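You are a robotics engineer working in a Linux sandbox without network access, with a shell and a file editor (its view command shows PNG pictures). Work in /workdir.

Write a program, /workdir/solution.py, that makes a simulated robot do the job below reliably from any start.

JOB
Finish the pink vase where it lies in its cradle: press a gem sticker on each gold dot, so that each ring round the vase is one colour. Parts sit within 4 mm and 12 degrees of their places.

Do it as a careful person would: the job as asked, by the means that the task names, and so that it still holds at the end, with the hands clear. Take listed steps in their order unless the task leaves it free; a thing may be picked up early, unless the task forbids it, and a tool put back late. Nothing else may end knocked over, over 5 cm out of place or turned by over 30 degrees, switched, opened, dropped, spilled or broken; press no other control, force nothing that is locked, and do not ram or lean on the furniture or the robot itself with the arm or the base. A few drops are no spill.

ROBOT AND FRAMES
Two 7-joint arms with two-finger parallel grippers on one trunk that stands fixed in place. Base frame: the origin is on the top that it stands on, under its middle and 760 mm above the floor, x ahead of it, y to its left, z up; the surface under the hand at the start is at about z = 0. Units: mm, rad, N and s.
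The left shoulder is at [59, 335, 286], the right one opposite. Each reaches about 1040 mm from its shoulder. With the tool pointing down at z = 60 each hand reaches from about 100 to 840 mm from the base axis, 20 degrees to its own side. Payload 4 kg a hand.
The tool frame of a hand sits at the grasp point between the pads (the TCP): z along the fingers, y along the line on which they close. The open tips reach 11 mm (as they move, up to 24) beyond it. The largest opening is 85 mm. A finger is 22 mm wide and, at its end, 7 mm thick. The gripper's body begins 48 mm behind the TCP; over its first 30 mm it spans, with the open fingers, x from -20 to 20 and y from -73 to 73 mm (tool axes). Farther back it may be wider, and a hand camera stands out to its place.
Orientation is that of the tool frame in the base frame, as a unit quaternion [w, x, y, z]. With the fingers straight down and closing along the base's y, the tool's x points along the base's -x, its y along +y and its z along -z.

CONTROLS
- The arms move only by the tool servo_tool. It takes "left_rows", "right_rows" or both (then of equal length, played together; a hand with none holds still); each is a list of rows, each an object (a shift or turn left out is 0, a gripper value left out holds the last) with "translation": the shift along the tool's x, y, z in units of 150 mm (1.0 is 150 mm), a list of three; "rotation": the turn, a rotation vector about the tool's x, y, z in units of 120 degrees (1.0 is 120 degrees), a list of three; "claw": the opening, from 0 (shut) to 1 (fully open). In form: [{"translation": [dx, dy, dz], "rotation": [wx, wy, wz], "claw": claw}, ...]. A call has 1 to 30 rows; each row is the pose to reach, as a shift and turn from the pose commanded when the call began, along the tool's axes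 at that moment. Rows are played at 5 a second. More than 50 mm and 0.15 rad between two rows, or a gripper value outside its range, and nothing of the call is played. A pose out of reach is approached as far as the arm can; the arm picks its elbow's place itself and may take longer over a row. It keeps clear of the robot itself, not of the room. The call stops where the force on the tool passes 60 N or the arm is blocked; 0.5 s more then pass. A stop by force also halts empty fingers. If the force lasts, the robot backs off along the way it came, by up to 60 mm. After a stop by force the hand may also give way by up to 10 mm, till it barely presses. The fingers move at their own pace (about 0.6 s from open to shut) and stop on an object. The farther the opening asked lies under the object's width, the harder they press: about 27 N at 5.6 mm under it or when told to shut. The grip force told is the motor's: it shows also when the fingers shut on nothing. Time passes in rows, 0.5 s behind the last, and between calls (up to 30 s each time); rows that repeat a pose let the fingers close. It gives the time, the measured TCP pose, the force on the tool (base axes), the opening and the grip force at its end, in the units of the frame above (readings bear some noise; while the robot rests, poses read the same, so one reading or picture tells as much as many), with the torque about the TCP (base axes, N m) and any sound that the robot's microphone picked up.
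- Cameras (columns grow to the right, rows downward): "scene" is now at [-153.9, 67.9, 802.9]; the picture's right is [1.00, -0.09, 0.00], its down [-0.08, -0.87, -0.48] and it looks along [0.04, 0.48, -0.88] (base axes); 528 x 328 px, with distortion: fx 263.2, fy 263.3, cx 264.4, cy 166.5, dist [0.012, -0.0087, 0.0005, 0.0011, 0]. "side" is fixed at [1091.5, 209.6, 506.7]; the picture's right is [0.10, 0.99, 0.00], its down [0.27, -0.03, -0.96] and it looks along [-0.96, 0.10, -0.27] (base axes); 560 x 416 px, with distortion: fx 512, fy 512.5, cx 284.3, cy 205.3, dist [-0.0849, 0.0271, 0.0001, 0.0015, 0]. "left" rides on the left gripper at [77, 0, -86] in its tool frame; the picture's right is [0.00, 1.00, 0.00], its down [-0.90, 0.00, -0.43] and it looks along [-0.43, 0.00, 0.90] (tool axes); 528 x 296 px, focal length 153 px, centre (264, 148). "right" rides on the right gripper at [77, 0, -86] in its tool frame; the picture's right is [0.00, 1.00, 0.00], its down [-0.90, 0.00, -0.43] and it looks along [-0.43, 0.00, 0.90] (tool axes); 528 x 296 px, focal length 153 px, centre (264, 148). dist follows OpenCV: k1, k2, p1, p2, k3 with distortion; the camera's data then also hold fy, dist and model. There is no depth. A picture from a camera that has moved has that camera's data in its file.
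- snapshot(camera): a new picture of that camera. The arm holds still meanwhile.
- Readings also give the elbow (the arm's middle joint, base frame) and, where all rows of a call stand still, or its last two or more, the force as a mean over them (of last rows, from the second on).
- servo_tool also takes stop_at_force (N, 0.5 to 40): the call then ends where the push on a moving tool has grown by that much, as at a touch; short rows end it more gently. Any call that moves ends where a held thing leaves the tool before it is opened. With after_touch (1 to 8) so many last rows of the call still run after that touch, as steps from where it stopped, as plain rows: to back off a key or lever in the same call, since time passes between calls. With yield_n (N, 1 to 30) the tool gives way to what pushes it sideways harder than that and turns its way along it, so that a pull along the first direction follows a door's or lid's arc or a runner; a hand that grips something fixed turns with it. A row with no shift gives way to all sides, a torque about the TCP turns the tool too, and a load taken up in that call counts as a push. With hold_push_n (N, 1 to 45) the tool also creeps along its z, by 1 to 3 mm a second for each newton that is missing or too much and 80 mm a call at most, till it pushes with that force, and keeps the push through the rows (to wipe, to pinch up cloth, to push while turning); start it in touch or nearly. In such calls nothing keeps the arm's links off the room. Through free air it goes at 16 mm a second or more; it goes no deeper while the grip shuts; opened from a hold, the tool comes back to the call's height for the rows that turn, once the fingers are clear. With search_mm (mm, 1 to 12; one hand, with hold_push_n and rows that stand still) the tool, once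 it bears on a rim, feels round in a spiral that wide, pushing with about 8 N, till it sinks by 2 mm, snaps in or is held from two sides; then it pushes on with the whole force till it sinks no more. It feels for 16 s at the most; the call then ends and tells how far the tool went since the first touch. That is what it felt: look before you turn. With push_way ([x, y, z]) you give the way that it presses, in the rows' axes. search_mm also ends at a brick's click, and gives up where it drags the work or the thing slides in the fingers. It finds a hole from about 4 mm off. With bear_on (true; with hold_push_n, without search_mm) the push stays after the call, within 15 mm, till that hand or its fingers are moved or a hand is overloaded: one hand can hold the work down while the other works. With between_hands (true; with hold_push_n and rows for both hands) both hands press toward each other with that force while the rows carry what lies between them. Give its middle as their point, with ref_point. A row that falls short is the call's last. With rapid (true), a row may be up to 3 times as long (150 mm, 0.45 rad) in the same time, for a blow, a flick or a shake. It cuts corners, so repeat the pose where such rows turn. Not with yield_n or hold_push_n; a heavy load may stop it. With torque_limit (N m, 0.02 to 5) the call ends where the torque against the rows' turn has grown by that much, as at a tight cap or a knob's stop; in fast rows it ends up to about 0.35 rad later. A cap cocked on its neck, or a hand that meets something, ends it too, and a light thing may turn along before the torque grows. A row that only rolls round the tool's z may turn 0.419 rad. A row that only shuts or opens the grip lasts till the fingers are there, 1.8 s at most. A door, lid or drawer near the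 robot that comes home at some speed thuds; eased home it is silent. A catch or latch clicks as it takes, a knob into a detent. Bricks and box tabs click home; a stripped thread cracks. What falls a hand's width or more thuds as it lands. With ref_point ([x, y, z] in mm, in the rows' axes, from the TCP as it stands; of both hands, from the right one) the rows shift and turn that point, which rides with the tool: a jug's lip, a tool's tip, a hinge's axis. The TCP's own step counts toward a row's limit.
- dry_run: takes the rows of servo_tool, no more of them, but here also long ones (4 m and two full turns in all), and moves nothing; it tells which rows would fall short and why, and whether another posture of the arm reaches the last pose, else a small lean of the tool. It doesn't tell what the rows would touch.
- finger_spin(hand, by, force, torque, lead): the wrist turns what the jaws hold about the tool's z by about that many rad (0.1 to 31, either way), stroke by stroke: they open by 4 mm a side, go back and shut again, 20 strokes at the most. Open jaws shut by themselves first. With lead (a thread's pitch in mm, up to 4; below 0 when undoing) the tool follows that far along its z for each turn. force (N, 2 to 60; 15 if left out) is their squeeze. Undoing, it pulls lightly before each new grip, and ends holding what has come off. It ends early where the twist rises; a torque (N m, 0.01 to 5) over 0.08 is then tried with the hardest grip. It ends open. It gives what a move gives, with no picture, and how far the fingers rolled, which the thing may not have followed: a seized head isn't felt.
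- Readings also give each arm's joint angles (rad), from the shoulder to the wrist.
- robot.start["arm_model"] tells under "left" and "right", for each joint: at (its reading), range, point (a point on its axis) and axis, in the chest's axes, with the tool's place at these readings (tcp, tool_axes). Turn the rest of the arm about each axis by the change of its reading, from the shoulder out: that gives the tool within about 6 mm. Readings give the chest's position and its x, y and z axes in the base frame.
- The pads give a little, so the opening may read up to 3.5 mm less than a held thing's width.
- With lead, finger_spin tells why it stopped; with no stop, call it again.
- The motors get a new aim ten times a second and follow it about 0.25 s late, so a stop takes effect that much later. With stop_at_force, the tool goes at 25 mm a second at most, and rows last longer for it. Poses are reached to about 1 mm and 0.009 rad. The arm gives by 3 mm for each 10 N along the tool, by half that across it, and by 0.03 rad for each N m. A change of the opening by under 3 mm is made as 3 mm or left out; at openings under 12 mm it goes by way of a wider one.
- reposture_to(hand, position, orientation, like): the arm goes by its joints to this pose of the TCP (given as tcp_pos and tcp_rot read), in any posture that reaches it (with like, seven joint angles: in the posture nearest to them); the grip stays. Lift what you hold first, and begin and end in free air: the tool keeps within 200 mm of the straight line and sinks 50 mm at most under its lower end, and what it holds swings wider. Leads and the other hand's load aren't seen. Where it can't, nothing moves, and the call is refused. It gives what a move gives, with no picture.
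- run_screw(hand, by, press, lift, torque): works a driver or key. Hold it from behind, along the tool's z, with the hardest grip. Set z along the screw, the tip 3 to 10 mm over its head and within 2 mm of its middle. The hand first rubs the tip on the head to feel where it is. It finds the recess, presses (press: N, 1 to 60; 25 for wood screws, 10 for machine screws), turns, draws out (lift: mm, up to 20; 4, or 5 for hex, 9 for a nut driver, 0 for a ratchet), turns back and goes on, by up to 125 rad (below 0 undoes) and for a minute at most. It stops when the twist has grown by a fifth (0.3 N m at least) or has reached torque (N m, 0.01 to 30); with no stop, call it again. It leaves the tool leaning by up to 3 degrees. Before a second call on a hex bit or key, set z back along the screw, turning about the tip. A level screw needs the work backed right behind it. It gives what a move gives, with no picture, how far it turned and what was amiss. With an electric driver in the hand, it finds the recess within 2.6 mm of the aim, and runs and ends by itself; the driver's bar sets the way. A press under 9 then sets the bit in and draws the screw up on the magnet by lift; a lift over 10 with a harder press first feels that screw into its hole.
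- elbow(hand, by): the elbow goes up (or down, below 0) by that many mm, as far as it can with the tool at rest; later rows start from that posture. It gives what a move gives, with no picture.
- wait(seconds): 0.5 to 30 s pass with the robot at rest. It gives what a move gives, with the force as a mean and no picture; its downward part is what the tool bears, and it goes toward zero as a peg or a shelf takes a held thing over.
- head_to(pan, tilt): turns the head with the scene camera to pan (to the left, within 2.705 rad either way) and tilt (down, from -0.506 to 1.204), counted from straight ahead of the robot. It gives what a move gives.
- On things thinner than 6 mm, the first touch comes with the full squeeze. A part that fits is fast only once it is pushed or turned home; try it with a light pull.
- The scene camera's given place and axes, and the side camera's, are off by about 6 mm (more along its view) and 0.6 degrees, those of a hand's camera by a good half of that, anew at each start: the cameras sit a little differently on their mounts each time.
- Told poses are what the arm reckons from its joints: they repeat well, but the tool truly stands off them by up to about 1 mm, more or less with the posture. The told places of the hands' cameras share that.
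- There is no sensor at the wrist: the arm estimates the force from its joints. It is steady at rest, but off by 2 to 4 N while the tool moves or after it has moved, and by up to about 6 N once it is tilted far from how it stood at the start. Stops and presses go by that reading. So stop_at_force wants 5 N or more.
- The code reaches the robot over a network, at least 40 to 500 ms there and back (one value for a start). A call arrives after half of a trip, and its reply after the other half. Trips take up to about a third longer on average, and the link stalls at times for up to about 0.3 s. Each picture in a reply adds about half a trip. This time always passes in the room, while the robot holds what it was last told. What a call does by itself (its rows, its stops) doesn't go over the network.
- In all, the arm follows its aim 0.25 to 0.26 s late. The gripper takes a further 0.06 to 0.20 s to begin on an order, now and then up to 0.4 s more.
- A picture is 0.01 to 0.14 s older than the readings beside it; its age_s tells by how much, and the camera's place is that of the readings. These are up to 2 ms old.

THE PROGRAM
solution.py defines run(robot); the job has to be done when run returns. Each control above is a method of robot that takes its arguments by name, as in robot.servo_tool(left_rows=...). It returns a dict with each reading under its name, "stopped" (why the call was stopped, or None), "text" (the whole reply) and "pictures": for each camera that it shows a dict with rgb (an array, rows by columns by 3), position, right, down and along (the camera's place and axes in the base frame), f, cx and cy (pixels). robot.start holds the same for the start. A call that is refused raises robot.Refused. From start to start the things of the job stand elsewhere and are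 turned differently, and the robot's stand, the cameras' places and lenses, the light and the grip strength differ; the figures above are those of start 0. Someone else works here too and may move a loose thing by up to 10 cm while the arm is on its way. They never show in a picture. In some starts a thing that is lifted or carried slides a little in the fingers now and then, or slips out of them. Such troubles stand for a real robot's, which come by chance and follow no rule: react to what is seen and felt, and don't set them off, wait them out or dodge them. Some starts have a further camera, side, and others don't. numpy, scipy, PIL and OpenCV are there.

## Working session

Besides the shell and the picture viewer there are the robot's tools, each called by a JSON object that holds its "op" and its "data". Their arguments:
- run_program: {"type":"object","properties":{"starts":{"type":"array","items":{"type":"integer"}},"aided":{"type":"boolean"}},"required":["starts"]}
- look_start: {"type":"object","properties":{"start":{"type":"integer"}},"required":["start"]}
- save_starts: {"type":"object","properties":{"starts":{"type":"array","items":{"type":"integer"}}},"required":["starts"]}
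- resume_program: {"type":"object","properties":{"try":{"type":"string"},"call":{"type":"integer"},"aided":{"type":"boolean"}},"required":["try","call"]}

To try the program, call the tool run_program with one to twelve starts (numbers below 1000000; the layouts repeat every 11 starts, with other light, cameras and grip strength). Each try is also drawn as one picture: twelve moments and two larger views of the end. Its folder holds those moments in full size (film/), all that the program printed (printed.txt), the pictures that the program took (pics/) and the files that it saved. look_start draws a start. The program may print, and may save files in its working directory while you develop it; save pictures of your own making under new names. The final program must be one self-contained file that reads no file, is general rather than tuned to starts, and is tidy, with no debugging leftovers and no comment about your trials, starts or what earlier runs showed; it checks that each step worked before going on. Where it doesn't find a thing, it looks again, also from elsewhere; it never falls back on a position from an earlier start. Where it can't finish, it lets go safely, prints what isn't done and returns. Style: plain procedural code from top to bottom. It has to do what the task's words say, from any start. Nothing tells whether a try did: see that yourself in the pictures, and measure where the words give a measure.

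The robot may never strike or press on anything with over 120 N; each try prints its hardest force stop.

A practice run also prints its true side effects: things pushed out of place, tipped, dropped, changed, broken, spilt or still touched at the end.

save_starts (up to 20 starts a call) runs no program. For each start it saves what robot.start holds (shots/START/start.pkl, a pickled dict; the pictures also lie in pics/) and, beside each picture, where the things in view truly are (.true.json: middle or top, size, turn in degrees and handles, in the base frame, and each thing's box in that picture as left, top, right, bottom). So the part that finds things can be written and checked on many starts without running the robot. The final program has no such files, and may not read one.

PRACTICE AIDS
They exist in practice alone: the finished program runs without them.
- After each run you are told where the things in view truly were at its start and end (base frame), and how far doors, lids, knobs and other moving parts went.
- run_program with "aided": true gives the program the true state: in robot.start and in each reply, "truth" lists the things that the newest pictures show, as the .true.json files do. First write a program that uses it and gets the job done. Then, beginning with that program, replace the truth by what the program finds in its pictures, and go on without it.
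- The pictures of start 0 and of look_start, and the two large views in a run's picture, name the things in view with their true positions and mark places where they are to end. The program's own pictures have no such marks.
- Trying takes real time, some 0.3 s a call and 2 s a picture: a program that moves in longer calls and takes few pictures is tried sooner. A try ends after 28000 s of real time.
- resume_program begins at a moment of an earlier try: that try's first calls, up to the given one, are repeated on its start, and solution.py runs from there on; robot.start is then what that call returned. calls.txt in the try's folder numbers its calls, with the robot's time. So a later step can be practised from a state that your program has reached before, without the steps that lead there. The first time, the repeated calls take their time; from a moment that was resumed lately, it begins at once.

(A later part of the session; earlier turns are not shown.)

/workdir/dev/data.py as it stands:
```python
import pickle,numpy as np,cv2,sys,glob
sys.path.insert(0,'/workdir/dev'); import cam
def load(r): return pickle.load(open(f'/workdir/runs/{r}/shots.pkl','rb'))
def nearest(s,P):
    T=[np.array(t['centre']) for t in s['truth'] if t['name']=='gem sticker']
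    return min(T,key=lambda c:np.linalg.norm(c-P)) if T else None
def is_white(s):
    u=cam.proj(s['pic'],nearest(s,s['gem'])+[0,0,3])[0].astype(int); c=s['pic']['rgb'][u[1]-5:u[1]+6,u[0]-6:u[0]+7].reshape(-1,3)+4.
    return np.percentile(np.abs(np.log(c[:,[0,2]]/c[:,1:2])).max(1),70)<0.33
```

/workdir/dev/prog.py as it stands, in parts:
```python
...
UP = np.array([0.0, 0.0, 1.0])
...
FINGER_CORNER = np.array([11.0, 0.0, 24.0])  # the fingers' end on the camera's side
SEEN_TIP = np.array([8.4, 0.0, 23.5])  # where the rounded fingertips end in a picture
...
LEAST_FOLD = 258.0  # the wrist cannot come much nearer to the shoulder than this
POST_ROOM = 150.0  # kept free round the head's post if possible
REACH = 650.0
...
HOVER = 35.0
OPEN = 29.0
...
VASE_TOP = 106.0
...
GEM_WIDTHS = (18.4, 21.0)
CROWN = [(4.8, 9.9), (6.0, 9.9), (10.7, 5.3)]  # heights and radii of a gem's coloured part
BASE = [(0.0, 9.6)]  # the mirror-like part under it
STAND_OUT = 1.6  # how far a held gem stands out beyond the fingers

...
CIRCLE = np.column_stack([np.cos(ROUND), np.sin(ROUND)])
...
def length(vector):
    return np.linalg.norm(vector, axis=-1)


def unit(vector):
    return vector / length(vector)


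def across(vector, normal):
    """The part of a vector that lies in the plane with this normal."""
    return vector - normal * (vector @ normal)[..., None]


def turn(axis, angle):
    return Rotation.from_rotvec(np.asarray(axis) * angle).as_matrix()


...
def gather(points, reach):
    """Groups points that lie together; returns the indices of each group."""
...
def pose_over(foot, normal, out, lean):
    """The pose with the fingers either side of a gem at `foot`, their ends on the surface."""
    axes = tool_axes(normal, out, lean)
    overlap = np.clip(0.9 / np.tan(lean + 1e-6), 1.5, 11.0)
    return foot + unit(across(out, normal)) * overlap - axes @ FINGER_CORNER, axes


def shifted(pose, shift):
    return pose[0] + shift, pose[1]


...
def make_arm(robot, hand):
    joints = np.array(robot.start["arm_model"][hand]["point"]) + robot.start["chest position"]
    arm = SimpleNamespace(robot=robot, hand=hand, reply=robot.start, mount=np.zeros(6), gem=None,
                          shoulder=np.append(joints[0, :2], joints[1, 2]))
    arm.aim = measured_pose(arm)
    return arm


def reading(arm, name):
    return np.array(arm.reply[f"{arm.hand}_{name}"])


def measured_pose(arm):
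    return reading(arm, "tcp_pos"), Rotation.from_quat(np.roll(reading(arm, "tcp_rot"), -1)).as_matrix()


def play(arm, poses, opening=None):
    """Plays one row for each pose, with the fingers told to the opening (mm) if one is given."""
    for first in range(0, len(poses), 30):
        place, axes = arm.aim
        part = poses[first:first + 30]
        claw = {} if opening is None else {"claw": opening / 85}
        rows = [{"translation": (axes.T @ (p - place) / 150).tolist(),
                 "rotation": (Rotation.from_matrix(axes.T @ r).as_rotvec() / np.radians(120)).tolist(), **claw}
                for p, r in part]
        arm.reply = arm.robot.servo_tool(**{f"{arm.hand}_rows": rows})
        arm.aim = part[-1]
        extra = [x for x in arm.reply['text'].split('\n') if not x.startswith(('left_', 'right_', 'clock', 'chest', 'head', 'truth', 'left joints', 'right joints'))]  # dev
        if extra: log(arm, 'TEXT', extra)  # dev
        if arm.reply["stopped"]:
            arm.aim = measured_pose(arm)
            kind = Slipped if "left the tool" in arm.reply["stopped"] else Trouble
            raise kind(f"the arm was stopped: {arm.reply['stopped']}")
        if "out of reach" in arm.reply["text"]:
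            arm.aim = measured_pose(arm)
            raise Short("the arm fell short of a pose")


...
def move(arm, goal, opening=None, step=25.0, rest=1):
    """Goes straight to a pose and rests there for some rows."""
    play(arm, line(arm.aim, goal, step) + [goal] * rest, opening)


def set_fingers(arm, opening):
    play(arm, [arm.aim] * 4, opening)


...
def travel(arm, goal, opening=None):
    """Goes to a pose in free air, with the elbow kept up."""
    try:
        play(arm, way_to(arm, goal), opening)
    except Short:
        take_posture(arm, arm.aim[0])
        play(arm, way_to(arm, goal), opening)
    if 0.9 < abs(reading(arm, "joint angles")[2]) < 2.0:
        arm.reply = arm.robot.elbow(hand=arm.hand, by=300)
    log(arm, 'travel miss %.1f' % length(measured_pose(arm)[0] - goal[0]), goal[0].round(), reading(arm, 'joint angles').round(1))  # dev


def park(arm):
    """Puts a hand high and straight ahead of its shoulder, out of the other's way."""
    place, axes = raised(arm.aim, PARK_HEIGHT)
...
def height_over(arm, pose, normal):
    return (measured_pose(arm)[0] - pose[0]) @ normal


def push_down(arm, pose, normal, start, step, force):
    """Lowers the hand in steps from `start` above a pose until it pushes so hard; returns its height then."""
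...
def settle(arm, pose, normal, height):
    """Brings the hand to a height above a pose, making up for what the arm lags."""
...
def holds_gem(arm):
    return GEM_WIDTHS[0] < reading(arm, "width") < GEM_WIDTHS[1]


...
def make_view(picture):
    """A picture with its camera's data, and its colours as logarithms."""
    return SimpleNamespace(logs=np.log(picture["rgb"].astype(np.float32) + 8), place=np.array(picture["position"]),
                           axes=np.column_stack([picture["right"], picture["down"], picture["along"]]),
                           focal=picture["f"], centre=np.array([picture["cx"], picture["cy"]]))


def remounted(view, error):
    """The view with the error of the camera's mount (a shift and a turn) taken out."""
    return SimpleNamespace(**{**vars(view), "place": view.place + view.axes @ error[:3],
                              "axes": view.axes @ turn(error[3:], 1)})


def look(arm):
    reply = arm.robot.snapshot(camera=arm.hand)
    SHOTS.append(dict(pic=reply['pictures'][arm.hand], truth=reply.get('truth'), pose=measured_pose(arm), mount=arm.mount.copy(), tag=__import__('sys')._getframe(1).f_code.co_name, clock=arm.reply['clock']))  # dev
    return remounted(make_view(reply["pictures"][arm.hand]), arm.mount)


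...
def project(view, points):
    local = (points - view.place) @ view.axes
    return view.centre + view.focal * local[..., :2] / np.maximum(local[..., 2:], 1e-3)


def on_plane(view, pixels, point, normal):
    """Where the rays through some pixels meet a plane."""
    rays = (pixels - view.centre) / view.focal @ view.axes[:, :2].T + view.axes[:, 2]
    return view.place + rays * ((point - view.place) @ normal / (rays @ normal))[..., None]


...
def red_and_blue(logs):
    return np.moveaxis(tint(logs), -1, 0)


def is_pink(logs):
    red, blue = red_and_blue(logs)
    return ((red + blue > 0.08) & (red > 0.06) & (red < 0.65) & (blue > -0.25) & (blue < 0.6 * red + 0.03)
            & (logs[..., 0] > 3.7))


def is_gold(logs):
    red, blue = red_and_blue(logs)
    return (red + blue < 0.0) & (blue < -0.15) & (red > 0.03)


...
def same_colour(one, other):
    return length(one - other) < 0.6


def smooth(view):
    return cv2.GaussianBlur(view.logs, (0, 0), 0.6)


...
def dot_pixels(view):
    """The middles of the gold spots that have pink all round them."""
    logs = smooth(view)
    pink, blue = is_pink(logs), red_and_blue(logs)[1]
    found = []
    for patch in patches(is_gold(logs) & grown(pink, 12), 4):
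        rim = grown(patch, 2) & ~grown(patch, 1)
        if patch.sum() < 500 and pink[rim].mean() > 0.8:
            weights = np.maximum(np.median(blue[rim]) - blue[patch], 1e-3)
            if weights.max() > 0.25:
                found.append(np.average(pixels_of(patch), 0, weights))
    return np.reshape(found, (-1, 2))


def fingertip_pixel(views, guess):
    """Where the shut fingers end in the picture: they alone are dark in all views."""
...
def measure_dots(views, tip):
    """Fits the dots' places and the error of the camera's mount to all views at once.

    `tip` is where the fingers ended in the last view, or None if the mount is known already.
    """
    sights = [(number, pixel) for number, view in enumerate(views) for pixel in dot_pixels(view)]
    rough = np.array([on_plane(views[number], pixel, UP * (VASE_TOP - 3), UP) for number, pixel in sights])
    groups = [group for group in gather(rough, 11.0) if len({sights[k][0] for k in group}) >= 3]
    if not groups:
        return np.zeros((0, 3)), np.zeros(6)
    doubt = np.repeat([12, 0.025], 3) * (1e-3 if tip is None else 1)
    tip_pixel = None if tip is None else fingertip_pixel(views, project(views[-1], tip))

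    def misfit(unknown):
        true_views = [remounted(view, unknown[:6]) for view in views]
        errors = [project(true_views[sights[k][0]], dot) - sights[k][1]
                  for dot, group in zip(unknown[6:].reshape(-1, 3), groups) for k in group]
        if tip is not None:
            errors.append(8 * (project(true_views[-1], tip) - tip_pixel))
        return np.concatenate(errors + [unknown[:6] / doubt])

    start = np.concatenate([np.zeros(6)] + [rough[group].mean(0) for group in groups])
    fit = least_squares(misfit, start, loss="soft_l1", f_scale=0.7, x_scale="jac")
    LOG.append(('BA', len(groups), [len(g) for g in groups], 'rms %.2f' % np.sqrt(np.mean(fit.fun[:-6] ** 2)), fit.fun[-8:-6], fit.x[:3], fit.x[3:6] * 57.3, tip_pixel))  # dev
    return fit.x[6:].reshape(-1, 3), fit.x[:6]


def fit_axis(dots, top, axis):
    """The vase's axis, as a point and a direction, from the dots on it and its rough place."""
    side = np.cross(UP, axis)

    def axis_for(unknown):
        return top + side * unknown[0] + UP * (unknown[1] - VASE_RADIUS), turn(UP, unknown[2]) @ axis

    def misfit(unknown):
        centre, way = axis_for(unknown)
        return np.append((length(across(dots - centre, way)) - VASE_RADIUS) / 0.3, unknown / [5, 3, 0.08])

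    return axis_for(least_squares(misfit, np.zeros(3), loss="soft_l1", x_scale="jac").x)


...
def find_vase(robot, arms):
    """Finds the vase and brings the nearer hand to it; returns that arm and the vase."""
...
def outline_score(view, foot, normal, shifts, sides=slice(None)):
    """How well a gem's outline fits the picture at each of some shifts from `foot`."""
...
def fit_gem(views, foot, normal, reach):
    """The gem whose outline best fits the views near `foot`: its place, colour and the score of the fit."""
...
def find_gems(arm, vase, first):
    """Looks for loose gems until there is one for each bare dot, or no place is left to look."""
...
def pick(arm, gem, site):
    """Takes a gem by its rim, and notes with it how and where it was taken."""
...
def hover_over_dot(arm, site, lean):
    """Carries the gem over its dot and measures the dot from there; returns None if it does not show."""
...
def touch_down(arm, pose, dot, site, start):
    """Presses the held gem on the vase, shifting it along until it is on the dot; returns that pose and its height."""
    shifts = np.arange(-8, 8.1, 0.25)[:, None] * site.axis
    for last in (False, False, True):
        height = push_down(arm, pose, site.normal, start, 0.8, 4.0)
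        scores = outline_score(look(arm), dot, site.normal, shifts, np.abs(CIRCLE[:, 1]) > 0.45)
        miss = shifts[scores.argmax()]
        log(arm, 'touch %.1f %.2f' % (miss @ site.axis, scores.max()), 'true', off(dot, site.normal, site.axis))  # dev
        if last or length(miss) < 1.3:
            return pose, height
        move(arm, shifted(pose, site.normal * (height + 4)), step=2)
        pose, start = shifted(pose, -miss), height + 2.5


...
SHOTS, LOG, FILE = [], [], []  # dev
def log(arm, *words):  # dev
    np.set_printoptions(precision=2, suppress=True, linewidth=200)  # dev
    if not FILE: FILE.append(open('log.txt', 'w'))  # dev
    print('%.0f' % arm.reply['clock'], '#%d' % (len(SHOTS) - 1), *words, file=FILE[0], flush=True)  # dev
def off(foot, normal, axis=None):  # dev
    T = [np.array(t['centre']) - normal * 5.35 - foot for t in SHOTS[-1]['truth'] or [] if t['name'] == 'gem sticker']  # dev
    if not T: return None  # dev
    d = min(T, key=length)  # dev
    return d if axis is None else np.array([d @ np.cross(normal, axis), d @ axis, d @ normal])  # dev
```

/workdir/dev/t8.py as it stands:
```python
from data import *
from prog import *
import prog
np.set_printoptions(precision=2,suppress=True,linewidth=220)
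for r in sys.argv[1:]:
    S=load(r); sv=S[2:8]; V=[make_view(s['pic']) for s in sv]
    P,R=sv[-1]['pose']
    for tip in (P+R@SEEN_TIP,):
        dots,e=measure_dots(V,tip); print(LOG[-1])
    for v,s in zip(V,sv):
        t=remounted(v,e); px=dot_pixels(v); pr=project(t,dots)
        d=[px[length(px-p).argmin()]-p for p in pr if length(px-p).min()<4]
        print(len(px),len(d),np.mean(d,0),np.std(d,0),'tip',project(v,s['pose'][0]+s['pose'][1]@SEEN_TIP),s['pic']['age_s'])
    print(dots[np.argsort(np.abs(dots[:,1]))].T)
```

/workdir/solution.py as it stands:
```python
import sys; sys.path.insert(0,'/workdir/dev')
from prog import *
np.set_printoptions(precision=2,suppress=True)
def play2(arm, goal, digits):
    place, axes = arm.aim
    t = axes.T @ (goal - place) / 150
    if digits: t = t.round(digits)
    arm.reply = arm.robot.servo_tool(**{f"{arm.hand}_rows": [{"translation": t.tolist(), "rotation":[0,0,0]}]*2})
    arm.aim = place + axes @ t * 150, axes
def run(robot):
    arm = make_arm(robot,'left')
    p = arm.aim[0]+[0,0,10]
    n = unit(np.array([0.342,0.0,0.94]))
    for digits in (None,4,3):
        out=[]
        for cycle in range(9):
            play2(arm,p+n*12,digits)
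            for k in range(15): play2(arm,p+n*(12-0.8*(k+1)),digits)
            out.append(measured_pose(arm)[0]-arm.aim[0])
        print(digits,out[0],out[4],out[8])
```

{"op": "run_program", "data": {"starts": [0], "aided": true}}

```text
start 0: the program ran to its end; ended at 474 s after 432 calls; force stops 0; side effects: none; picture: runs/028_start0/film.png
truly, at the start (base frame, mm): gem sticker middle [5.0, 717.0, 14.0], turned -98.0 degrees; gem sticker middle [54.0, 210.0, 14.0], turned -65.0 degrees; gem sticker middle [12.0, 766.0, 14.0], turned -98.0 degrees; gem sticker middle [75.0, 164.0, 14.0], turned -65.0 degrees; gem sticker middle [98.0, 704.0, 14.0], turned -98.0 degrees; gem sticker middle [97.0, 229.0, 14.0], turned -65.0 degrees; gem sticker middle [105.0, 754.0, 14.0], turned -98.0 degrees; gem sticker middle [11.0, 190.0, 14.0], turned -65.0 degrees; gem sticker middle [32.0, 144.0, 14.0], turned -65.0 degrees; gem sticker middle [58.0, 760.0, 14.0], turned -98.0 degrees; gem sticker middle [52.0, 710.0, 14.0], turned -98.0 degrees; table tripod middle [264.0, 84.0, 67.0], turned 8.0 degrees; tripod leg middle [336.0, 94.0, 26.0], turned to -0.0 degrees (shut 0.0, open 62.0); tripod leg middle [237.0, 18.0, 26.0], turned to -0.0 degrees (shut 0.0, open 62.0); medium vase middle [429.0, 388.0, 96.0], turned -90.0 degrees; tripod leg middle [221.0, 141.0, 26.0], turned to -0.0 degrees (shut 0.0, open 62.0)
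truly, at the end (base frame, mm): gem sticker middle [5.0, 717.0, 14.0], turned -98.0 degrees; gem sticker middle [54.0, 210.0, 14.0], turned -65.0 degrees; gem sticker middle [12.0, 766.0, 14.0], turned -98.0 degrees; gem sticker middle [75.0, 164.0, 14.0], turned -65.0 degrees; gem sticker middle [98.0, 704.0, 14.0], turned -98.0 degrees; gem sticker middle [97.0, 229.0, 14.0], turned -65.0 degrees; gem sticker middle [105.0, 754.0, 14.0], turned -98.0 degrees; gem sticker middle [11.0, 190.0, 14.0], turned -65.0 degrees; gem sticker middle [32.0, 144.0, 14.0], turned -65.0 degrees; gem sticker middle [58.0, 760.0, 14.0], turned -98.0 degrees; gem sticker middle [52.0, 710.0, 14.0], turned -98.0 degrees; table tripod middle [264.0, 84.0, 67.0], turned 8.0 degrees; tripod leg middle [336.0, 94.0, 26.0], turned to -0.0 degrees (shut 0.0, open 62.0); tripod leg middle [237.0, 18.0, 26.0], turned to -0.0 degrees (shut 0.0, open 62.0); medium vase middle [429.0, 388.0, 96.0], turned -90.0 degrees; tripod leg middle [221.0, 141.0, 26.0], turned to -0.0 degrees (shut 0.0, open 62.0)
truly, parts that move: tripod leg turns from 0 (shut) to 62 (open) degrees: -0 at the start, -0 to -0 on the way, -0 at the end; tripod leg turns from 0 (shut) to 62 (open) degrees: -0 at the start, -0 to -0 on the way, -0 at the end; tripod leg turns from 0 (shut) to 62 (open) degrees: -0 at the start, -0 to -0 on the way, -0 at the end
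None [-0.5  0.2 -0.2] [-2.6  0.6 -3.5] [-3.6  0.6 -6.7]
4 [-3.8  0.2 -7.3] [-5.9  0.2 -9.6] [ -6.8   0.4 -12.2]
3 [ -7.3   0.5 -12.6] [ -6.8   0.5 -16.4] [ -6.5   0.4 -19.5]
```

```bash
cd /workdir/dev; cat > t9.py <<'EOF'
from data import *
from prog import *
np.set_printoptions(precision=2,suppress=True,linewidth=220)
def ba(views,tip,sway,doubt):
    sights = [(number, pixel) for number, view in enumerate(views) for pixel in dot_pixels(view)]
    rough = np.array([on_plane(views[number], pixel, UP * (VASE_TOP - 3), UP) for number, pixel in sights])
    groups = [group for group in gather(rough, 11.0) if len({sights[k][0] for k in group}) >= 3]
    tp=fingertip_pixel(views, project(views[-1], tip)); n=len(views)
    def misfit(u):
        true_views = [remounted(view, u[:6]) for view in views]
        sh=u[6:6+3*n].reshape(-1,3)
        errors = [(project(true_views[sights[k][0]], dot+sh[sights[k][0]]) - sights[k][1])/0.2 for dot, group in zip(u[6+3*n:].reshape(-1, 3), groups) for k in group]
        errors += [(project(true_views[-1], tip) - tp)/0.05]
        return np.concatenate(errors + [u[:6] / doubt, sh.ravel()/sway])
    start = np.concatenate([np.zeros(6+3*n)] + [rough[group].mean(0) for group in groups])
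    fit = least_squares(misfit, start, loss="soft_l1", f_scale=3, x_scale="jac")
    d=fit.x[6+3*n:].reshape(-1,3); d=d[np.argsort(np.abs(d[:,1]))]
    print(sway,'rms %.2f'%(0.2*np.sqrt(np.mean(fit.fun[:-8-3*n]**2))),fit.x[:3],fit.x[3:6]*57.3,d[0],d[-2:].mean(0),np.abs(fit.x[6:6+3*n]).max().round(1))
    return fit.x[:6]
E={}
for r in ['024_start10','026_start10','024_start8','026_start8']:
    S=load(r); sv=S[2:8]; V=[make_view(s['pic']) for s in sv]; print(r)
    P,R=sv[-1]['pose']; tip=P+R@SEEN_TIP
    for sway in (0.001,1.0,0.5): E[r]=ba(V,tip,sway,np.array([3,3,5,.007,.007,.007]))
pickle.dump(E,open('mount2.pkl','wb'))
EOF
python3 t9.py
```

```text
024_start10
0.001 rms 0.53 [ 2.7  -1.54 -8.79] [-0.63 -0.04  1.14] [102.64 432.81 104.46] [ 88.07 577.65 102.73] 0.0
1.0 rms 0.08 [ 1.54  0.18 -2.67] [-0.18  0.17 -0.11] [102.75 434.39 103.9 ] [ 85.82 574.81 103.44] 1.8
0.5 rms 0.09 [ 1.53  0.1  -3.6 ] [-0.17  0.21  0.07] [102.81 434.27 103.87] [ 86.17 575.35 103.34] 1.7
026_start10
0.001 rms 0.58 [ 3.35  0.24 -6.14] [-0.03 -0.3   1.64] [101.71 433.23 103.02] [ 88.88 576.75 102.62] 0.0
1.0 rms 0.09 [ 1.37  0.07 -3.15] [-0.2   0.18 -0.14] [102.89 434.18 103.75] [ 85.77 575.03 103.42] 1.5
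0.5 rms 0.09 [ 1.38  0.18 -3.97] [-0.12  0.21  0.03] [102.91 434.09 103.57] [ 86.1  575.56 103.24] 1.5
024_start8
0.001 rms 0.10 [ 2.    0.09 -5.86] [ 0.15  0.38 -0.16] [  -0.97 -434.63  103.78] [  15.24 -575.72  103.52] 0.0
1.0 rms 0.07 [ 2.12 -0.26 -4.01] [-0.09  0.34 -0.04] [  -0.77 -434.7   104.38] [  15.03 -574.44  103.93] 0.5
0.5 rms 0.07 [ 2.1  -0.22 -5.15] [-0.02  0.36 -0.07] [  -0.9  -434.62  104.14] [  15.07 -575.14  103.74] 0.3
026_start8
0.001 rms 0.13 [ 2.55  0.   -6.66] [ 0.12  0.25 -0.15] [  -1.26 -434.42  103.26] [  14.74 -576.07  103.47] 0.0
1.0 rms 0.06 [ 2.74 -0.04 -4.33] [-0.02  0.2   0.05] [  -0.97 -434.68  103.97] [  14.44 -574.63  103.96] 0.5
0.5 rms 0.07 [ 2.78 -0.04 -5.57] [0.04 0.19 0.01] [  -1.09 -434.56  103.71] [  14.48 -575.37  103.75] 0.3
```

```bash
cd /workdir/dev; cat > cases2.py <<'EOF'
from data import *
from prog import *
E=pickle.load(open('mount.pkl','rb')); tip={'2':2.74,'3':2.26,'4':3.07,'5':4.63,'6':2.4,'7':2.31}
for r in E:
    if r.startswith('022'): E[r]=E[r].copy(); E[r][1]-=(tip[r[-1]]-2.7)*0.84
E.update(pickle.load(open('mount2.pkl','rb')))
C=[]
for r in ['022_start%d'%s for s in range(2,8)]+['024_start10','026_start10','024_start8','026_start8']+sys.argv[1:]:
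    S=load(r); V=None; dotbias=None; last=None
    for i,s in enumerate(S):
        for t in s['truth'] or []:
            if t['name']=='pink vase' and V is None: V=np.array(t['centre'])+[0,0,4.]
        tag={'hover_over_gem':'hover','hover_over_dot':'dot','touch_down':'touch'}.get(s['tag'],s['tag'])
        if tag not in('hover','dot','touch','stick','released','done'): continue
        v=remounted(make_view(s['pic']),E.get(r,s.get('mount'))); P,R=s['pose']; corner=P+R@FINGER_CORNER
        if tag=='hover':
            g=nearest(s,corner-UP*30)
            if g is None: continue
            g[2]=9; white=length(fit_gem([v],g,UP,1).colour)<.5
            C.append(dict(run=r,i=i,tag=tag,white=white,foot=g,normal=UP,view=v,x=unit(across(R[:,0],UP)),bias=np.zeros(3))); continue
        axis=np.array([0,np.sign(V[1]),0.])
        if tag=='dot':
            D=[(V+axis*23.5*k+42*turn(axis,np.radians(a))@UP,turn(axis,np.radians(a))@UP) for k in range(-3,4) for a in(-22.5,22.5)]
            dot,n=min(D,key=lambda d:length(d[0]+d[1]*35-corner))
            m=on_plane(v,dot_pixels(v),dot,n); dotbias=m[length(m-dot).argmin()]-dot
            C.append(dict(run=r,i=i,tag='dot',err=dotbias@axis,lat=dotbias@np.cross(n,axis),white=False)); continue
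        if tag=='stick': tag='released' if (corner-dot)@n<15 else 'done'
        g=nearest(s,dot+n*5)
        if g is None or length(g-dot-n*5)>8: continue
        g=g-n*((g-dot)@n)
        C.append(dict(run=r,i=i,tag=tag,white=white,foot=g,normal=n,view=v,x=axis,bias=dotbias))
pickle.dump(C,open('cases2.pkl','wb'))
d=[c for c in C if c['tag']=='dot']
for r in sorted({c['run'] for c in d}): print(r,np.round([[f([c[k] for c in d if c['run']==r]) for f in (np.mean,np.std)] for k in('err','lat')],1).tolist())
EOF
python3 cases2.py; cat > t11.py <<'EOF'
from data import *
import prog
from prog import *
import warnings; warnings.simplefilter('ignore')
C=[c for c in pickle.load(open('cases2.pkl','rb')) if c['tag']!='dot']
def ev(name,touch_sides=np.abs(CIRCLE[:,1])>0.45,tags=('hover','touch','released','done')):
    print(name)
    for tag in tags:
        o='  %-9s'%tag
        for w in (False,True):
            e=[]
            for c in C:
                if c['tag']==tag and c['white']==w:
                    f=c['foot']+c['bias']; n=c['normal']
                    if tag=='touch':
                        sh=np.arange(-8,8.1,.25)[:,None]*c['x']; sc=outline_score(c['view'],f,n,sh,touch_sides); d=sh[sc.argmax()]; sc=sc.max()
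                    else: g=fit_gem([c['view']],f,n,7); d=g.foot-f; sc=g.score
                    e.append([d@c['x'],d@np.cross(n,c['x']),sc])
            e=np.array(e); o+=' | n%3d x %.2f±%.2f [%.1f %.1f] y %.2f±%.2f sc %.2f min %.2f'%(len(e),e[:,0].mean(),e[:,0].std(),e[:,0].min(),e[:,0].max(),e[:,1].mean(),e[:,1].std(),e[:,2].mean(),e[:,2].min())
        print(o)
if __name__=='__main__':
    ev('base'); ev('top only',CIRCLE[:,1]<-0.3,('touch',))
    prog.CROWN=[(5.4,9.9),(6.6,9.9),(11.3,5.3)]; prog.BASE=[(0.6,9.6)]; ev('up .6'); ev('top only',CIRCLE[:,1]<-0.3,('touch',))
EOF
python3 t11.py
```

```text
Traceback (most recent call last):
  File "/workdir/dev/cases2.py", line 25, in <module>
    m=on_plane(v,dot_pixels(v),dot,n); dotbias=m[length(m-dot).argmin()]-dot
                                                 ~~~~~~~~~~~~~~~~~~~~^^
ValueError: attempt to get argmin of an empty sequence
Traceback (most recent call last):
  File "/workdir/dev/t11.py", line 5, in <module>
    C=[c for c in pickle.load(open('cases2.pkl','rb')) if c['tag']!='dot']
                              ~~~~^^^^^^^^^^^^^^^^^^^
FileNotFoundError: [Errno 2] No such file or directory: 'cases2.pkl'
```

```bash
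cd /workdir/dev; python3 - <<'EOF'
s=open('cases2.py').read()
s=s.replace("dotbias=m[length(m-dot).argmin()]-dot","\n            if not len(m) or length(m-dot).min()>6: print('NO DOT',r,i,len(m)); dotbias=np.zeros(3); continue\n            dotbias=m[length(m-dot).argmin()]-dot").replace("dot,n); \n","dot,n)\n")
open('cases2.py','w').write(s)
EOF
python3 cases2.py && python3 t11.py
```

```text
NO DOT 022_start6 40 0
022_start2 [[-0.1, 0.2], [0.3, 0.3]]
022_start3 [[0.0, 0.3], [-0.3, 0.1]]
022_start4 [[-0.5, 0.5], [0.6, 0.4]]
022_start5 [[-0.3, 0.2], [-0.0, 0.6]]
022_start6 [[0.5, 0.2], [0.5, 0.2]]
022_start7 [[0.2, 0.2], [-0.4, 0.2]]
024_start10 [[-2.3, 0.3], [-1.5, 0.2]]
024_start8 [[-0.9, 0.0], [0.3, 0.0]]
026_start10 [[-1.7, 0.0], [-1.3, 0.0]]
026_start8 [[-0.3, 1.0], [0.4, 0.6]]
base
  hover     | n 69 x -0.72±0.83 [-2.5 0.9] y -0.03±0.68 sc 2.65 min 2.24 | n 15 x -0.84±1.01 [-3.0 1.0] y -0.04±0.48 sc 0.95 min 0.77
  touch     | n 44 x -1.60±1.34 [-7.8 0.5] y 0.00±0.00 sc 2.52 min 2.14 | n  4 x -1.00±0.47 [-1.8 -0.5] y 0.00±0.00 sc 1.53 min 1.28
  released  | n125 x -0.38±1.02 [-3.5 1.5] y -0.31±0.61 sc 2.65 min 2.18 | n 25 x -1.14±0.94 [-3.5 0.0] y -0.34±0.46 sc 1.67 min 1.44
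  done      | n 66 x -0.80±0.82 [-2.5 1.0] y -0.21±0.41 sc 2.63 min 2.32 | n 13 x -1.42±0.87 [-3.0 0.5] y -0.31±0.46 sc 1.53 min 1.39
top only
  touch     | n 44 x -2.17±2.10 [-8.0 0.2] y 0.00±0.00 sc 2.47 min 2.14 | n  4 x -1.69±0.94 [-3.2 -0.8] y 0.00±0.00 sc 1.45 min 1.27
up .6
  hover     | n 69 x -0.10±0.83 [-1.6 1.5] y -0.05±0.66 sc 2.64 min 2.23 | n 15 x -0.37±0.99 [-2.0 1.5] y -0.08±0.53 sc 0.95 min 0.76
  touch     | n 44 x -0.68±1.36 [-7.0 1.2] y 0.00±0.00 sc 2.51 min 2.11 | n  4 x -0.25±0.47 [-1.0 0.2] y 0.00±0.00 sc 1.54 min 1.28
  released  | n125 x 0.54±0.97 [-2.5 2.5] y -0.30±0.61 sc 2.64 min 2.17 | n 25 x -0.18±0.58 [-1.5 1.0] y -0.26±0.47 sc 1.67 min 1.44
  done      | n 66 x -0.20±0.85 [-2.0 1.5] y -0.22±0.41 sc 2.63 min 2.31 | n 13 x -0.88±0.86 [-2.5 1.0] y -0.23±0.42 sc 1.53 min 1.38
top only
  touch     | n 44 x -1.74±2.82 [-8.0 1.2] y 0.00±0.00 sc 2.46 min 2.12 | n  4 x -0.94±0.94 [-2.5 0.0] y 0.00±0.00 sc 1.45 min 1.27
```

```bash
cd /workdir/dev; python3 - <<'EOF'
from data import *
from prog import *
S=load('022_start6'); T=load('026_start8')
ims=[]
for s in (S[40],S[35],T[66],T[70]):
    im=s['pic']['rgb'][60:200,200:330,::-1]; ims.append(cv2.resize(im,None,fx=2.2,fy=2.2,interpolation=cv2.INTER_CUBIC))
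print(S[40]['tag'],S[35]['tag'])
v=make_view(S[40]['pic']); l=smooth(v); m=np.dstack([is_pink(l),is_gold(l),0*is_gold(l)]).astype(np.uint8)*255
ims.insert(1,cv2.resize(m[60:200,200:330],None,fx=2.2,fy=2.2))
cv2.imwrite('z.png',np.hstack(ims))
EOF
```

```text
dot dot
```

View /workdir/dev/z.png

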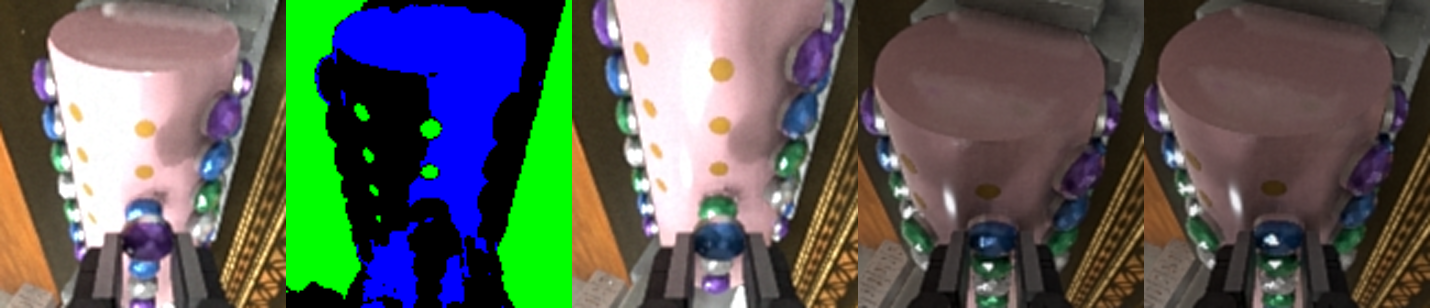

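```bash
cd /workdir/dev; cat > ed.py <<'EOF'
class Ed:
    def __init__(s,f='/workdir/dev/prog.py'): s.f=f; s.s=open(f).read()
    def rep(s,a,b):
        assert s.s.count(a)==1,(s.s.count(a),a)
        s.s=s.s.replace(a,b)
    def cut(s,a,b,new):
        i=s.s.index(a); j=s.s.index(b,i); s.s=s.s[:i]+new+s.s[j:]
    def save(s): open(s.f,'w').write(s.s)
EOF
python3 - <<'EOF'
from ed import Ed
e=Ed()
e.rep('CROWN = [(4.8, 9.9), (6.0, 9.9), (10.7, 5.3)]','CROWN = [(5.5, 9.9), (6.7, 9.9), (11.4, 5.3)]')
e.rep('BASE = [(0.0, 9.6)]','BASE = [(0.7, 9.6)]')
e.rep('STAND_OUT = 1.6','STAND_OUT = 1.5')
e.rep('overlap = np.clip(0.9 / np.tan(lean + 1e-6), 1.5, 11.0)','overlap = max(1.2 / np.tan(lean), 2.0)')
e.cut('def play(','        extra = ','''def play(arm, poses, opening=None):
    """Plays one row for each pose, with the fingers told to the opening (mm) if one is given.

    The rows are rounded as the robot rounds them, so that `arm.aim` stays the pose it is told to hold.
    """
    claw = {} if opening is None else {"claw": opening / 85}
    for first in range(0, len(poses), 30):
        place, axes = arm.aim
        steps = [((axes.T @ (p - place)).round(1), Rotation.from_matrix(axes.T @ r).as_rotvec().round(3))
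                 for p, r in poses[first:first + 30]]
        rows = [{"translation": (shift / 150).tolist(), "rotation": (twist / np.radians(120)).tolist(), **claw}
                for shift, twist in steps]
        arm.reply = arm.robot.servo_tool(**{f"{arm.hand}_rows": rows})
        arm.aim = place + axes @ steps[-1][0], axes @ turn(steps[-1][1], 1)
''')
e.rep('''    if 0.9 < abs(reading(arm, "joint angles")[2]) < 2.0:''','''    log(arm, 'travel miss %.1f' % length(measured_pose(arm)[0] - goal[0]), goal[0].round(), reading(arm, 'joint angles').round(1))  # dev
    if length(measured_pose(arm)[0] - goal[0]) > 2:
        arm.aim = measured_pose(arm)[0], arm.aim[1]
        move(arm, goal, rest=2)
    if 0.9 < abs(reading(arm, "joint angles")[2]) < 2.0:''')
e.rep('''by=300)
    log(arm, 'travel miss %.1f' % length(measured_pose(arm)[0] - goal[0]), goal[0].round(), reading(arm, 'joint angles').round(1))  # dev
''','by=300)\n')
e.rep('''    """The middles of the gold spots that have pink all round them."""
    logs = smooth(view)
    pink, blue = is_pink(logs), red_and_blue(logs)[1]
''','''    """The middles of the gold spots that have pink all round them, or pink overexposed to white."""
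    logs = smooth(view)
    pink = is_pink(logs) | ((logs[..., 0] > np.log(250)) & (logs[..., 2] > np.log(215)))
    blue = red_and_blue(logs)[1]
''')
e.cut('    doubt = np.repeat(','def fit_axis(','''    doubt = np.concatenate([MOUNT_DOUBT * (1e-3 if tip is None else 1), np.full(3 * len(views), POSE_DOUBT)])
    tip_pixel = None if tip is None else fingertip_pixel(views, project(views[-1], tip))

    def misfit(unknown):
        sways = unknown[6:len(doubt)].reshape(-1, 3)
        true_views = [remounted(view, unknown[:6]) for view in views]
        errors = [(project(true_views[sights[k][0]], dot + sways[sights[k][0]]) - sights[k][1]) / 0.2
                  for dot, group in zip(unknown[len(doubt):].reshape(-1, 3), groups) for k in group]
        if tip is not None:
            errors.append((project(true_views[-1], tip) - tip_pixel) / 0.05)
        return np.concatenate(errors + [unknown[:len(doubt)] / doubt])

    start = np.concatenate([0 * doubt] + [rough[group].mean(0) for group in groups])
    fit = least_squares(misfit, start, loss="soft_l1", f_scale=3, x_scale="jac")
    LOG.append(('BA', len(groups), [len(g) for g in groups], 'rms %.2f' % (0.2 * np.sqrt(np.mean(fit.fun[:-len(doubt)] ** 2))), fit.x[:3], fit.x[3:6] * 57.3, tip_pixel, 'sway %.1f' % abs(fit.x[6:len(doubt)]).max()))  # dev
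    return fit.x[len(doubt):].reshape(-1, 3), fit.x[:6]


''')
e.rep('POST_ROOM = 150.0','MOUNT_DOUBT = np.array([3, 3, 5, 0.007, 0.007, 0.007])  # how far the camera may sit off its told place\nPOSE_DOUBT = 0.7  # how far the hand may stand off its told place\nPOST_ROOM = 150.0')
e.rep('miss = shifts[scores.argmax()]','miss = shifts[np.argmax(scores - 0.04 * length(shifts))]')
e.save()
s=open('t11.py').read().replace('d=sh[sc.argmax()]','d=sh[(sc-.04*length(sh)).argmax()]'); s=s[:s.index("    ev('base')")]+"    ev('base')\n"; open('t11.py','w').write(s)
EOF
python3 cases2.py | head -3; python3 t11.py; python3 t8.py 024_start10 | head -1
cat > exp1.py <<'EOF'
import sys; sys.path.insert(0,'/workdir/dev')
import prog
from prog import *
import random
def F(arm,n): return reading(arm,'contact_force')@n
def release(arm,kind,pose,normal,height):
    w=float(reading(arm,'width')); light={'A':18.6,'C':w-1.3}.get(kind,w-0.9); o=[]
    try:
        if kind in 'ABCFG':
            move(arm, shifted(pose, normal*(height+1.8)))
            move(arm, shifted(pose, normal*(height+1.0)), light, rest=3); o.append('g %.1f w %.1f'%(reading(arm,'finger_force'),reading(arm,'width')))
            h=push_down(arm, pose, normal, height+0.7, 0.3, 4.0 if kind=='G' else 2.2); o.append('sunk %.1f'%(height-h))
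            if kind=='F': move(arm, shifted(arm.aim,normal*1.0),rest=2)
        elif kind=='D':
            f=F(arm,normal); set_fingers(arm,light); o.append('g %.1f w %.1f sunk %.1f dF %.1f'%(reading(arm,'finger_force'),reading(arm,'width'),height-height_over(arm,pose,normal),F(arm,normal)-f))
    except (Slipped,Missing): o.append('LEFT')
    f=reading(arm,'contact_force'); p=measured_pose(arm)[0]
    set_fingers(arm, OPEN); R=measured_pose(arm)[1]; y=R[:,1]; x=np.cross(y,-normal)
    B=np.array([x,y,normal]); 
    return 'w0 %.1f'%w,*o,'dF',(B@(f-reading(arm,'contact_force'))).round(1),'dP',(B@(measured_pose(arm)[0]-p)).round(1)
def run(robot):
    arms = [make_arm(robot, hand) for hand in ("left", "right")]
    arm, vase = find_vase(robot, arms)
    gems = find_gems(arm, vase, []); log(arm,'FOUND',len(gems),len(vase.sites))
    try:
      for site in (vase.sites[1],vase.sites[5],vase.sites[10]):
        gem=[g for g in gems if same_colour(g.colour,site.colour)][0]; gems=[g for g in gems if g is not gem]
        pick(arm,gem,site); dot=hover_over_dot(arm,site,gem.lean)
        normal, side = site.normal, np.cross(site.normal, site.axis)
        home = pose_over(dot, normal, site.axis, gem.lean); start=5.0; level=None
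        kinds=list('ABCDEFG'+'BDF'); random.shuffle(kinds)
        for k,kind in enumerate(kinds+list('BBBBBB')):
            height = push_down(arm, home, normal, start, 0.8, 4.0); level=height if level is None else level
            o=release(arm,kind,home,normal,height)
            miss = fit_gem([look(arm)], dot, normal, 7).foot - dot
            slid = abs((dot + miss - measured_pose(arm)[0]) @ side) > 2.5
            log(arm,'TRIAL',kind,int(not slid),'h %.1f'%(height-level),*o,'hand %.1f'%((measured_pose(arm)[0]-dot)@side*np.sign(side[2])),'ax %.1f'%(miss@site.axis),off(dot,normal,site.axis))
            if not slid and k>=len(kinds)-1: break
            grip=shifted(home,site.axis*(miss@site.axis))
            settle(arm,grip,normal,level+0.2); set_fingers(arm,0); log(arm,'regrip',reading(arm,'width'))
            if not holds_gem(arm): print('bad regrip'); return
            move(arm, shifted(grip, normal*(level+4)), step=2); start=level+2.4
        move(arm, shifted(home, normal*16), step=6); move(arm, shifted(home, normal*HOVER))
    except Trouble as t: print(t)
    finally: pickle.dump(SHOTS, open('shots.pkl', 'wb'))
EOF
cp exp1.py ../solution.py
```

```text
022_start2 [[-0.1, 0.2], [0.3, 0.3]]
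022_start3 [[0.0, 0.3], [-0.3, 0.1]]
022_start4 [[-0.5, 0.5], [0.6, 0.4]]
base
  hover     | n 69 x -0.01±0.81 [-1.6 1.6] y -0.02±0.68 sc 2.64 min 2.23 | n 15 x -0.13±1.03 [-2.0 2.0] y -0.05±0.51 sc 0.95 min 0.76
  touch     | n 44 x -0.42±1.17 [-6.0 1.5] y 0.00±0.00 sc 2.51 min 2.11 | n  4 x -0.12±0.38 [-0.8 0.2] y 0.00±0.00 sc 1.54 min 1.28
  released  | n125 x 0.70±0.97 [-2.0 2.5] y -0.29±0.61 sc 2.64 min 2.16 | n 25 x -0.08±0.82 [-3.0 1.0] y -0.26±0.45 sc 1.67 min 1.43
  done      | n 66 x -0.15±0.82 [-2.0 2.0] y -0.22±0.41 sc 2.63 min 2.30 | n 13 x -0.81±0.80 [-2.5 1.0] y -0.27±0.46 sc 1.53 min 1.38
('BA', 11, [6, 6, 6, 6, 6, 6, 5, 6, 5, 6, 4], 'rms 0.08', array([ 1.4 , -0.04, -3.23]), array([-0.24,  0.23, -0.17]), array([261.13, 164.82]), 'sway 1.8')
```

```bash
cd /workdir; ls dev runs | head -100; cat dev/exp1.py
```

```text
dev:
__pycache__
aided1.py
aided2.py
cam.py
cases.pkl
cases.py
cases2.pkl
cases2.py
crop.py
data.py
ed.py
exp1.py
kin.py
lib.py
m_scene.png
m_side.png
mont.py
motion.py
mount.pkl
mount2.pkl
pm.py
prog.py
sh.py
t.py
t10.py
t11.py
t2.py
t3.py
t4.py
t5.py
t6.py
t7.py
t8.py
t9.py
vision.py
z.png
z.py

runs:
002_start1
003_start0
004_start0
005_start0
006_start0
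007_start0
008_start0
009_start0
010_start0
011_start0
012_start0
013_start0
013_start11
014_start0
014_start11
014_start22
015_start0
015_start11
015_start22
016_start0
016_start11
016_start22
017_start0
017_start11
017_start22
017_start33
017_start44
017_start55
018_start0
018_start44
018_start55
019_start0
019_start44
019_start55
020_start1
020_start7
021_start7
022_start2
022_start3
022_start4
022_start5
022_start6
022_start7
023_start14
023_start3
024_start10
024_start8
025_start10
025_start13
025_start8
025_start9
026_start10
026_start8
027_start0
028_start0
import sys; sys.path.insert(0,'/workdir/dev')
import prog
from prog import *
import random
def F(arm,n): return reading(arm,'contact_force')@n
def release(arm,kind,pose,normal,height):
    w=float(reading(arm,'width')); light={'A':18.6,'C':w-1.3}.get(kind,w-0.9); o=[]
    try:
        if kind in 'ABCFG':
            move(arm, shifted(pose, normal*(height+1.8)))
            move(arm, shifted(pose, normal*(height+1.0)), light, rest=3); o.append('g %.1f w %.1f'%(reading(arm,'finger_force'),reading(arm,'width')))
            h=push_down(arm, pose, normal, height+0.7, 0.3, 4.0 if kind=='G' else 2.2); o.append('sunk %.1f'%(height-h))
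            if kind=='F': move(arm, shifted(arm.aim,normal*1.0),rest=2)
        elif kind=='D':
            f=F(arm,normal); set_fingers(arm,light); o.append('g %.1f w %.1f sunk %.1f dF %.1f'%(reading(arm,'finger_force'),reading(arm,'width'),height-height_over(arm,pose,normal),F(arm,normal)-f))
    except (Slipped,Missing): o.append('LEFT')
    f=reading(arm,'contact_force'); p=measured_pose(arm)[0]
    set_fingers(arm, OPEN); R=measured_pose(arm)[1]; y=R[:,1]; x=np.cross(y,-normal)
    B=np.array([x,y,normal]); 
    return 'w0 %.1f'%w,*o,'dF',(B@(f-reading(arm,'contact_force'))).round(1),'dP',(B@(measured_pose(arm)[0]-p)).round(1)
def run(robot):
    arms = [make_arm(robot, hand) for hand in ("left", "right")]
    arm, vase = find_vase(robot, arms)
    gems = find_gems(arm, vase, []); log(arm,'FOUND',len(gems),len(vase.sites))
    try:
      for site in (vase.sites[1],vase.sites[5],vase.sites[10]):
        gem=[g for g in gems if same_colour(g.colour,site.colour)][0]; gems=[g for g in gems if g is not gem]
        pick(arm,gem,site); dot=hover_over_dot(arm,site,gem.lean)
        normal, side = site.normal, np.cross(site.normal, site.axis)
        home = pose_over(dot, normal, site.axis, gem.lean); start=5.0; level=None
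        kinds=list('ABCDEFG'+'BDF'); random.shuffle(kinds)
        for k,kind in enumerate(kinds+list('BBBBBB')):
            height = push_down(arm, home, normal, start, 0.8, 4.0); level=height if level is None else level
            o=release(arm,kind,home,normal,height)
            miss = fit_gem([look(arm)], dot, normal, 7).foot - dot
            slid = abs((dot + miss - measured_pose(arm)[0]) @ side) > 2.5
            log(arm,'TRIAL',kind,int(not slid),'h %.1f'%(height-level),*o,'hand %.1f'%((measured_pose(arm)[0]-dot)@side*np.sign(side[2])),'ax %.1f'%(miss@site.axis),off(dot,normal,site.axis))
            if not slid and k>=len(kinds)-1: break
            grip=shifted(home,site.axis*(miss@site.axis))
            settle(arm,grip,normal,level+0.2); set_fingers(arm,0); log(arm,'regrip',reading(arm,'width'))
            if not holds_gem(arm): print('bad regrip'); return
            move(arm, shifted(grip, normal*(level+4)), step=2); start=level+2.4
        move(arm, shifted(home, normal*16), step=6); move(arm, shifted(home, normal*HOVER))
    except Trouble as t: print(t)
    finally: pickle.dump(SHOTS, open('shots.pkl', 'wb'))
```

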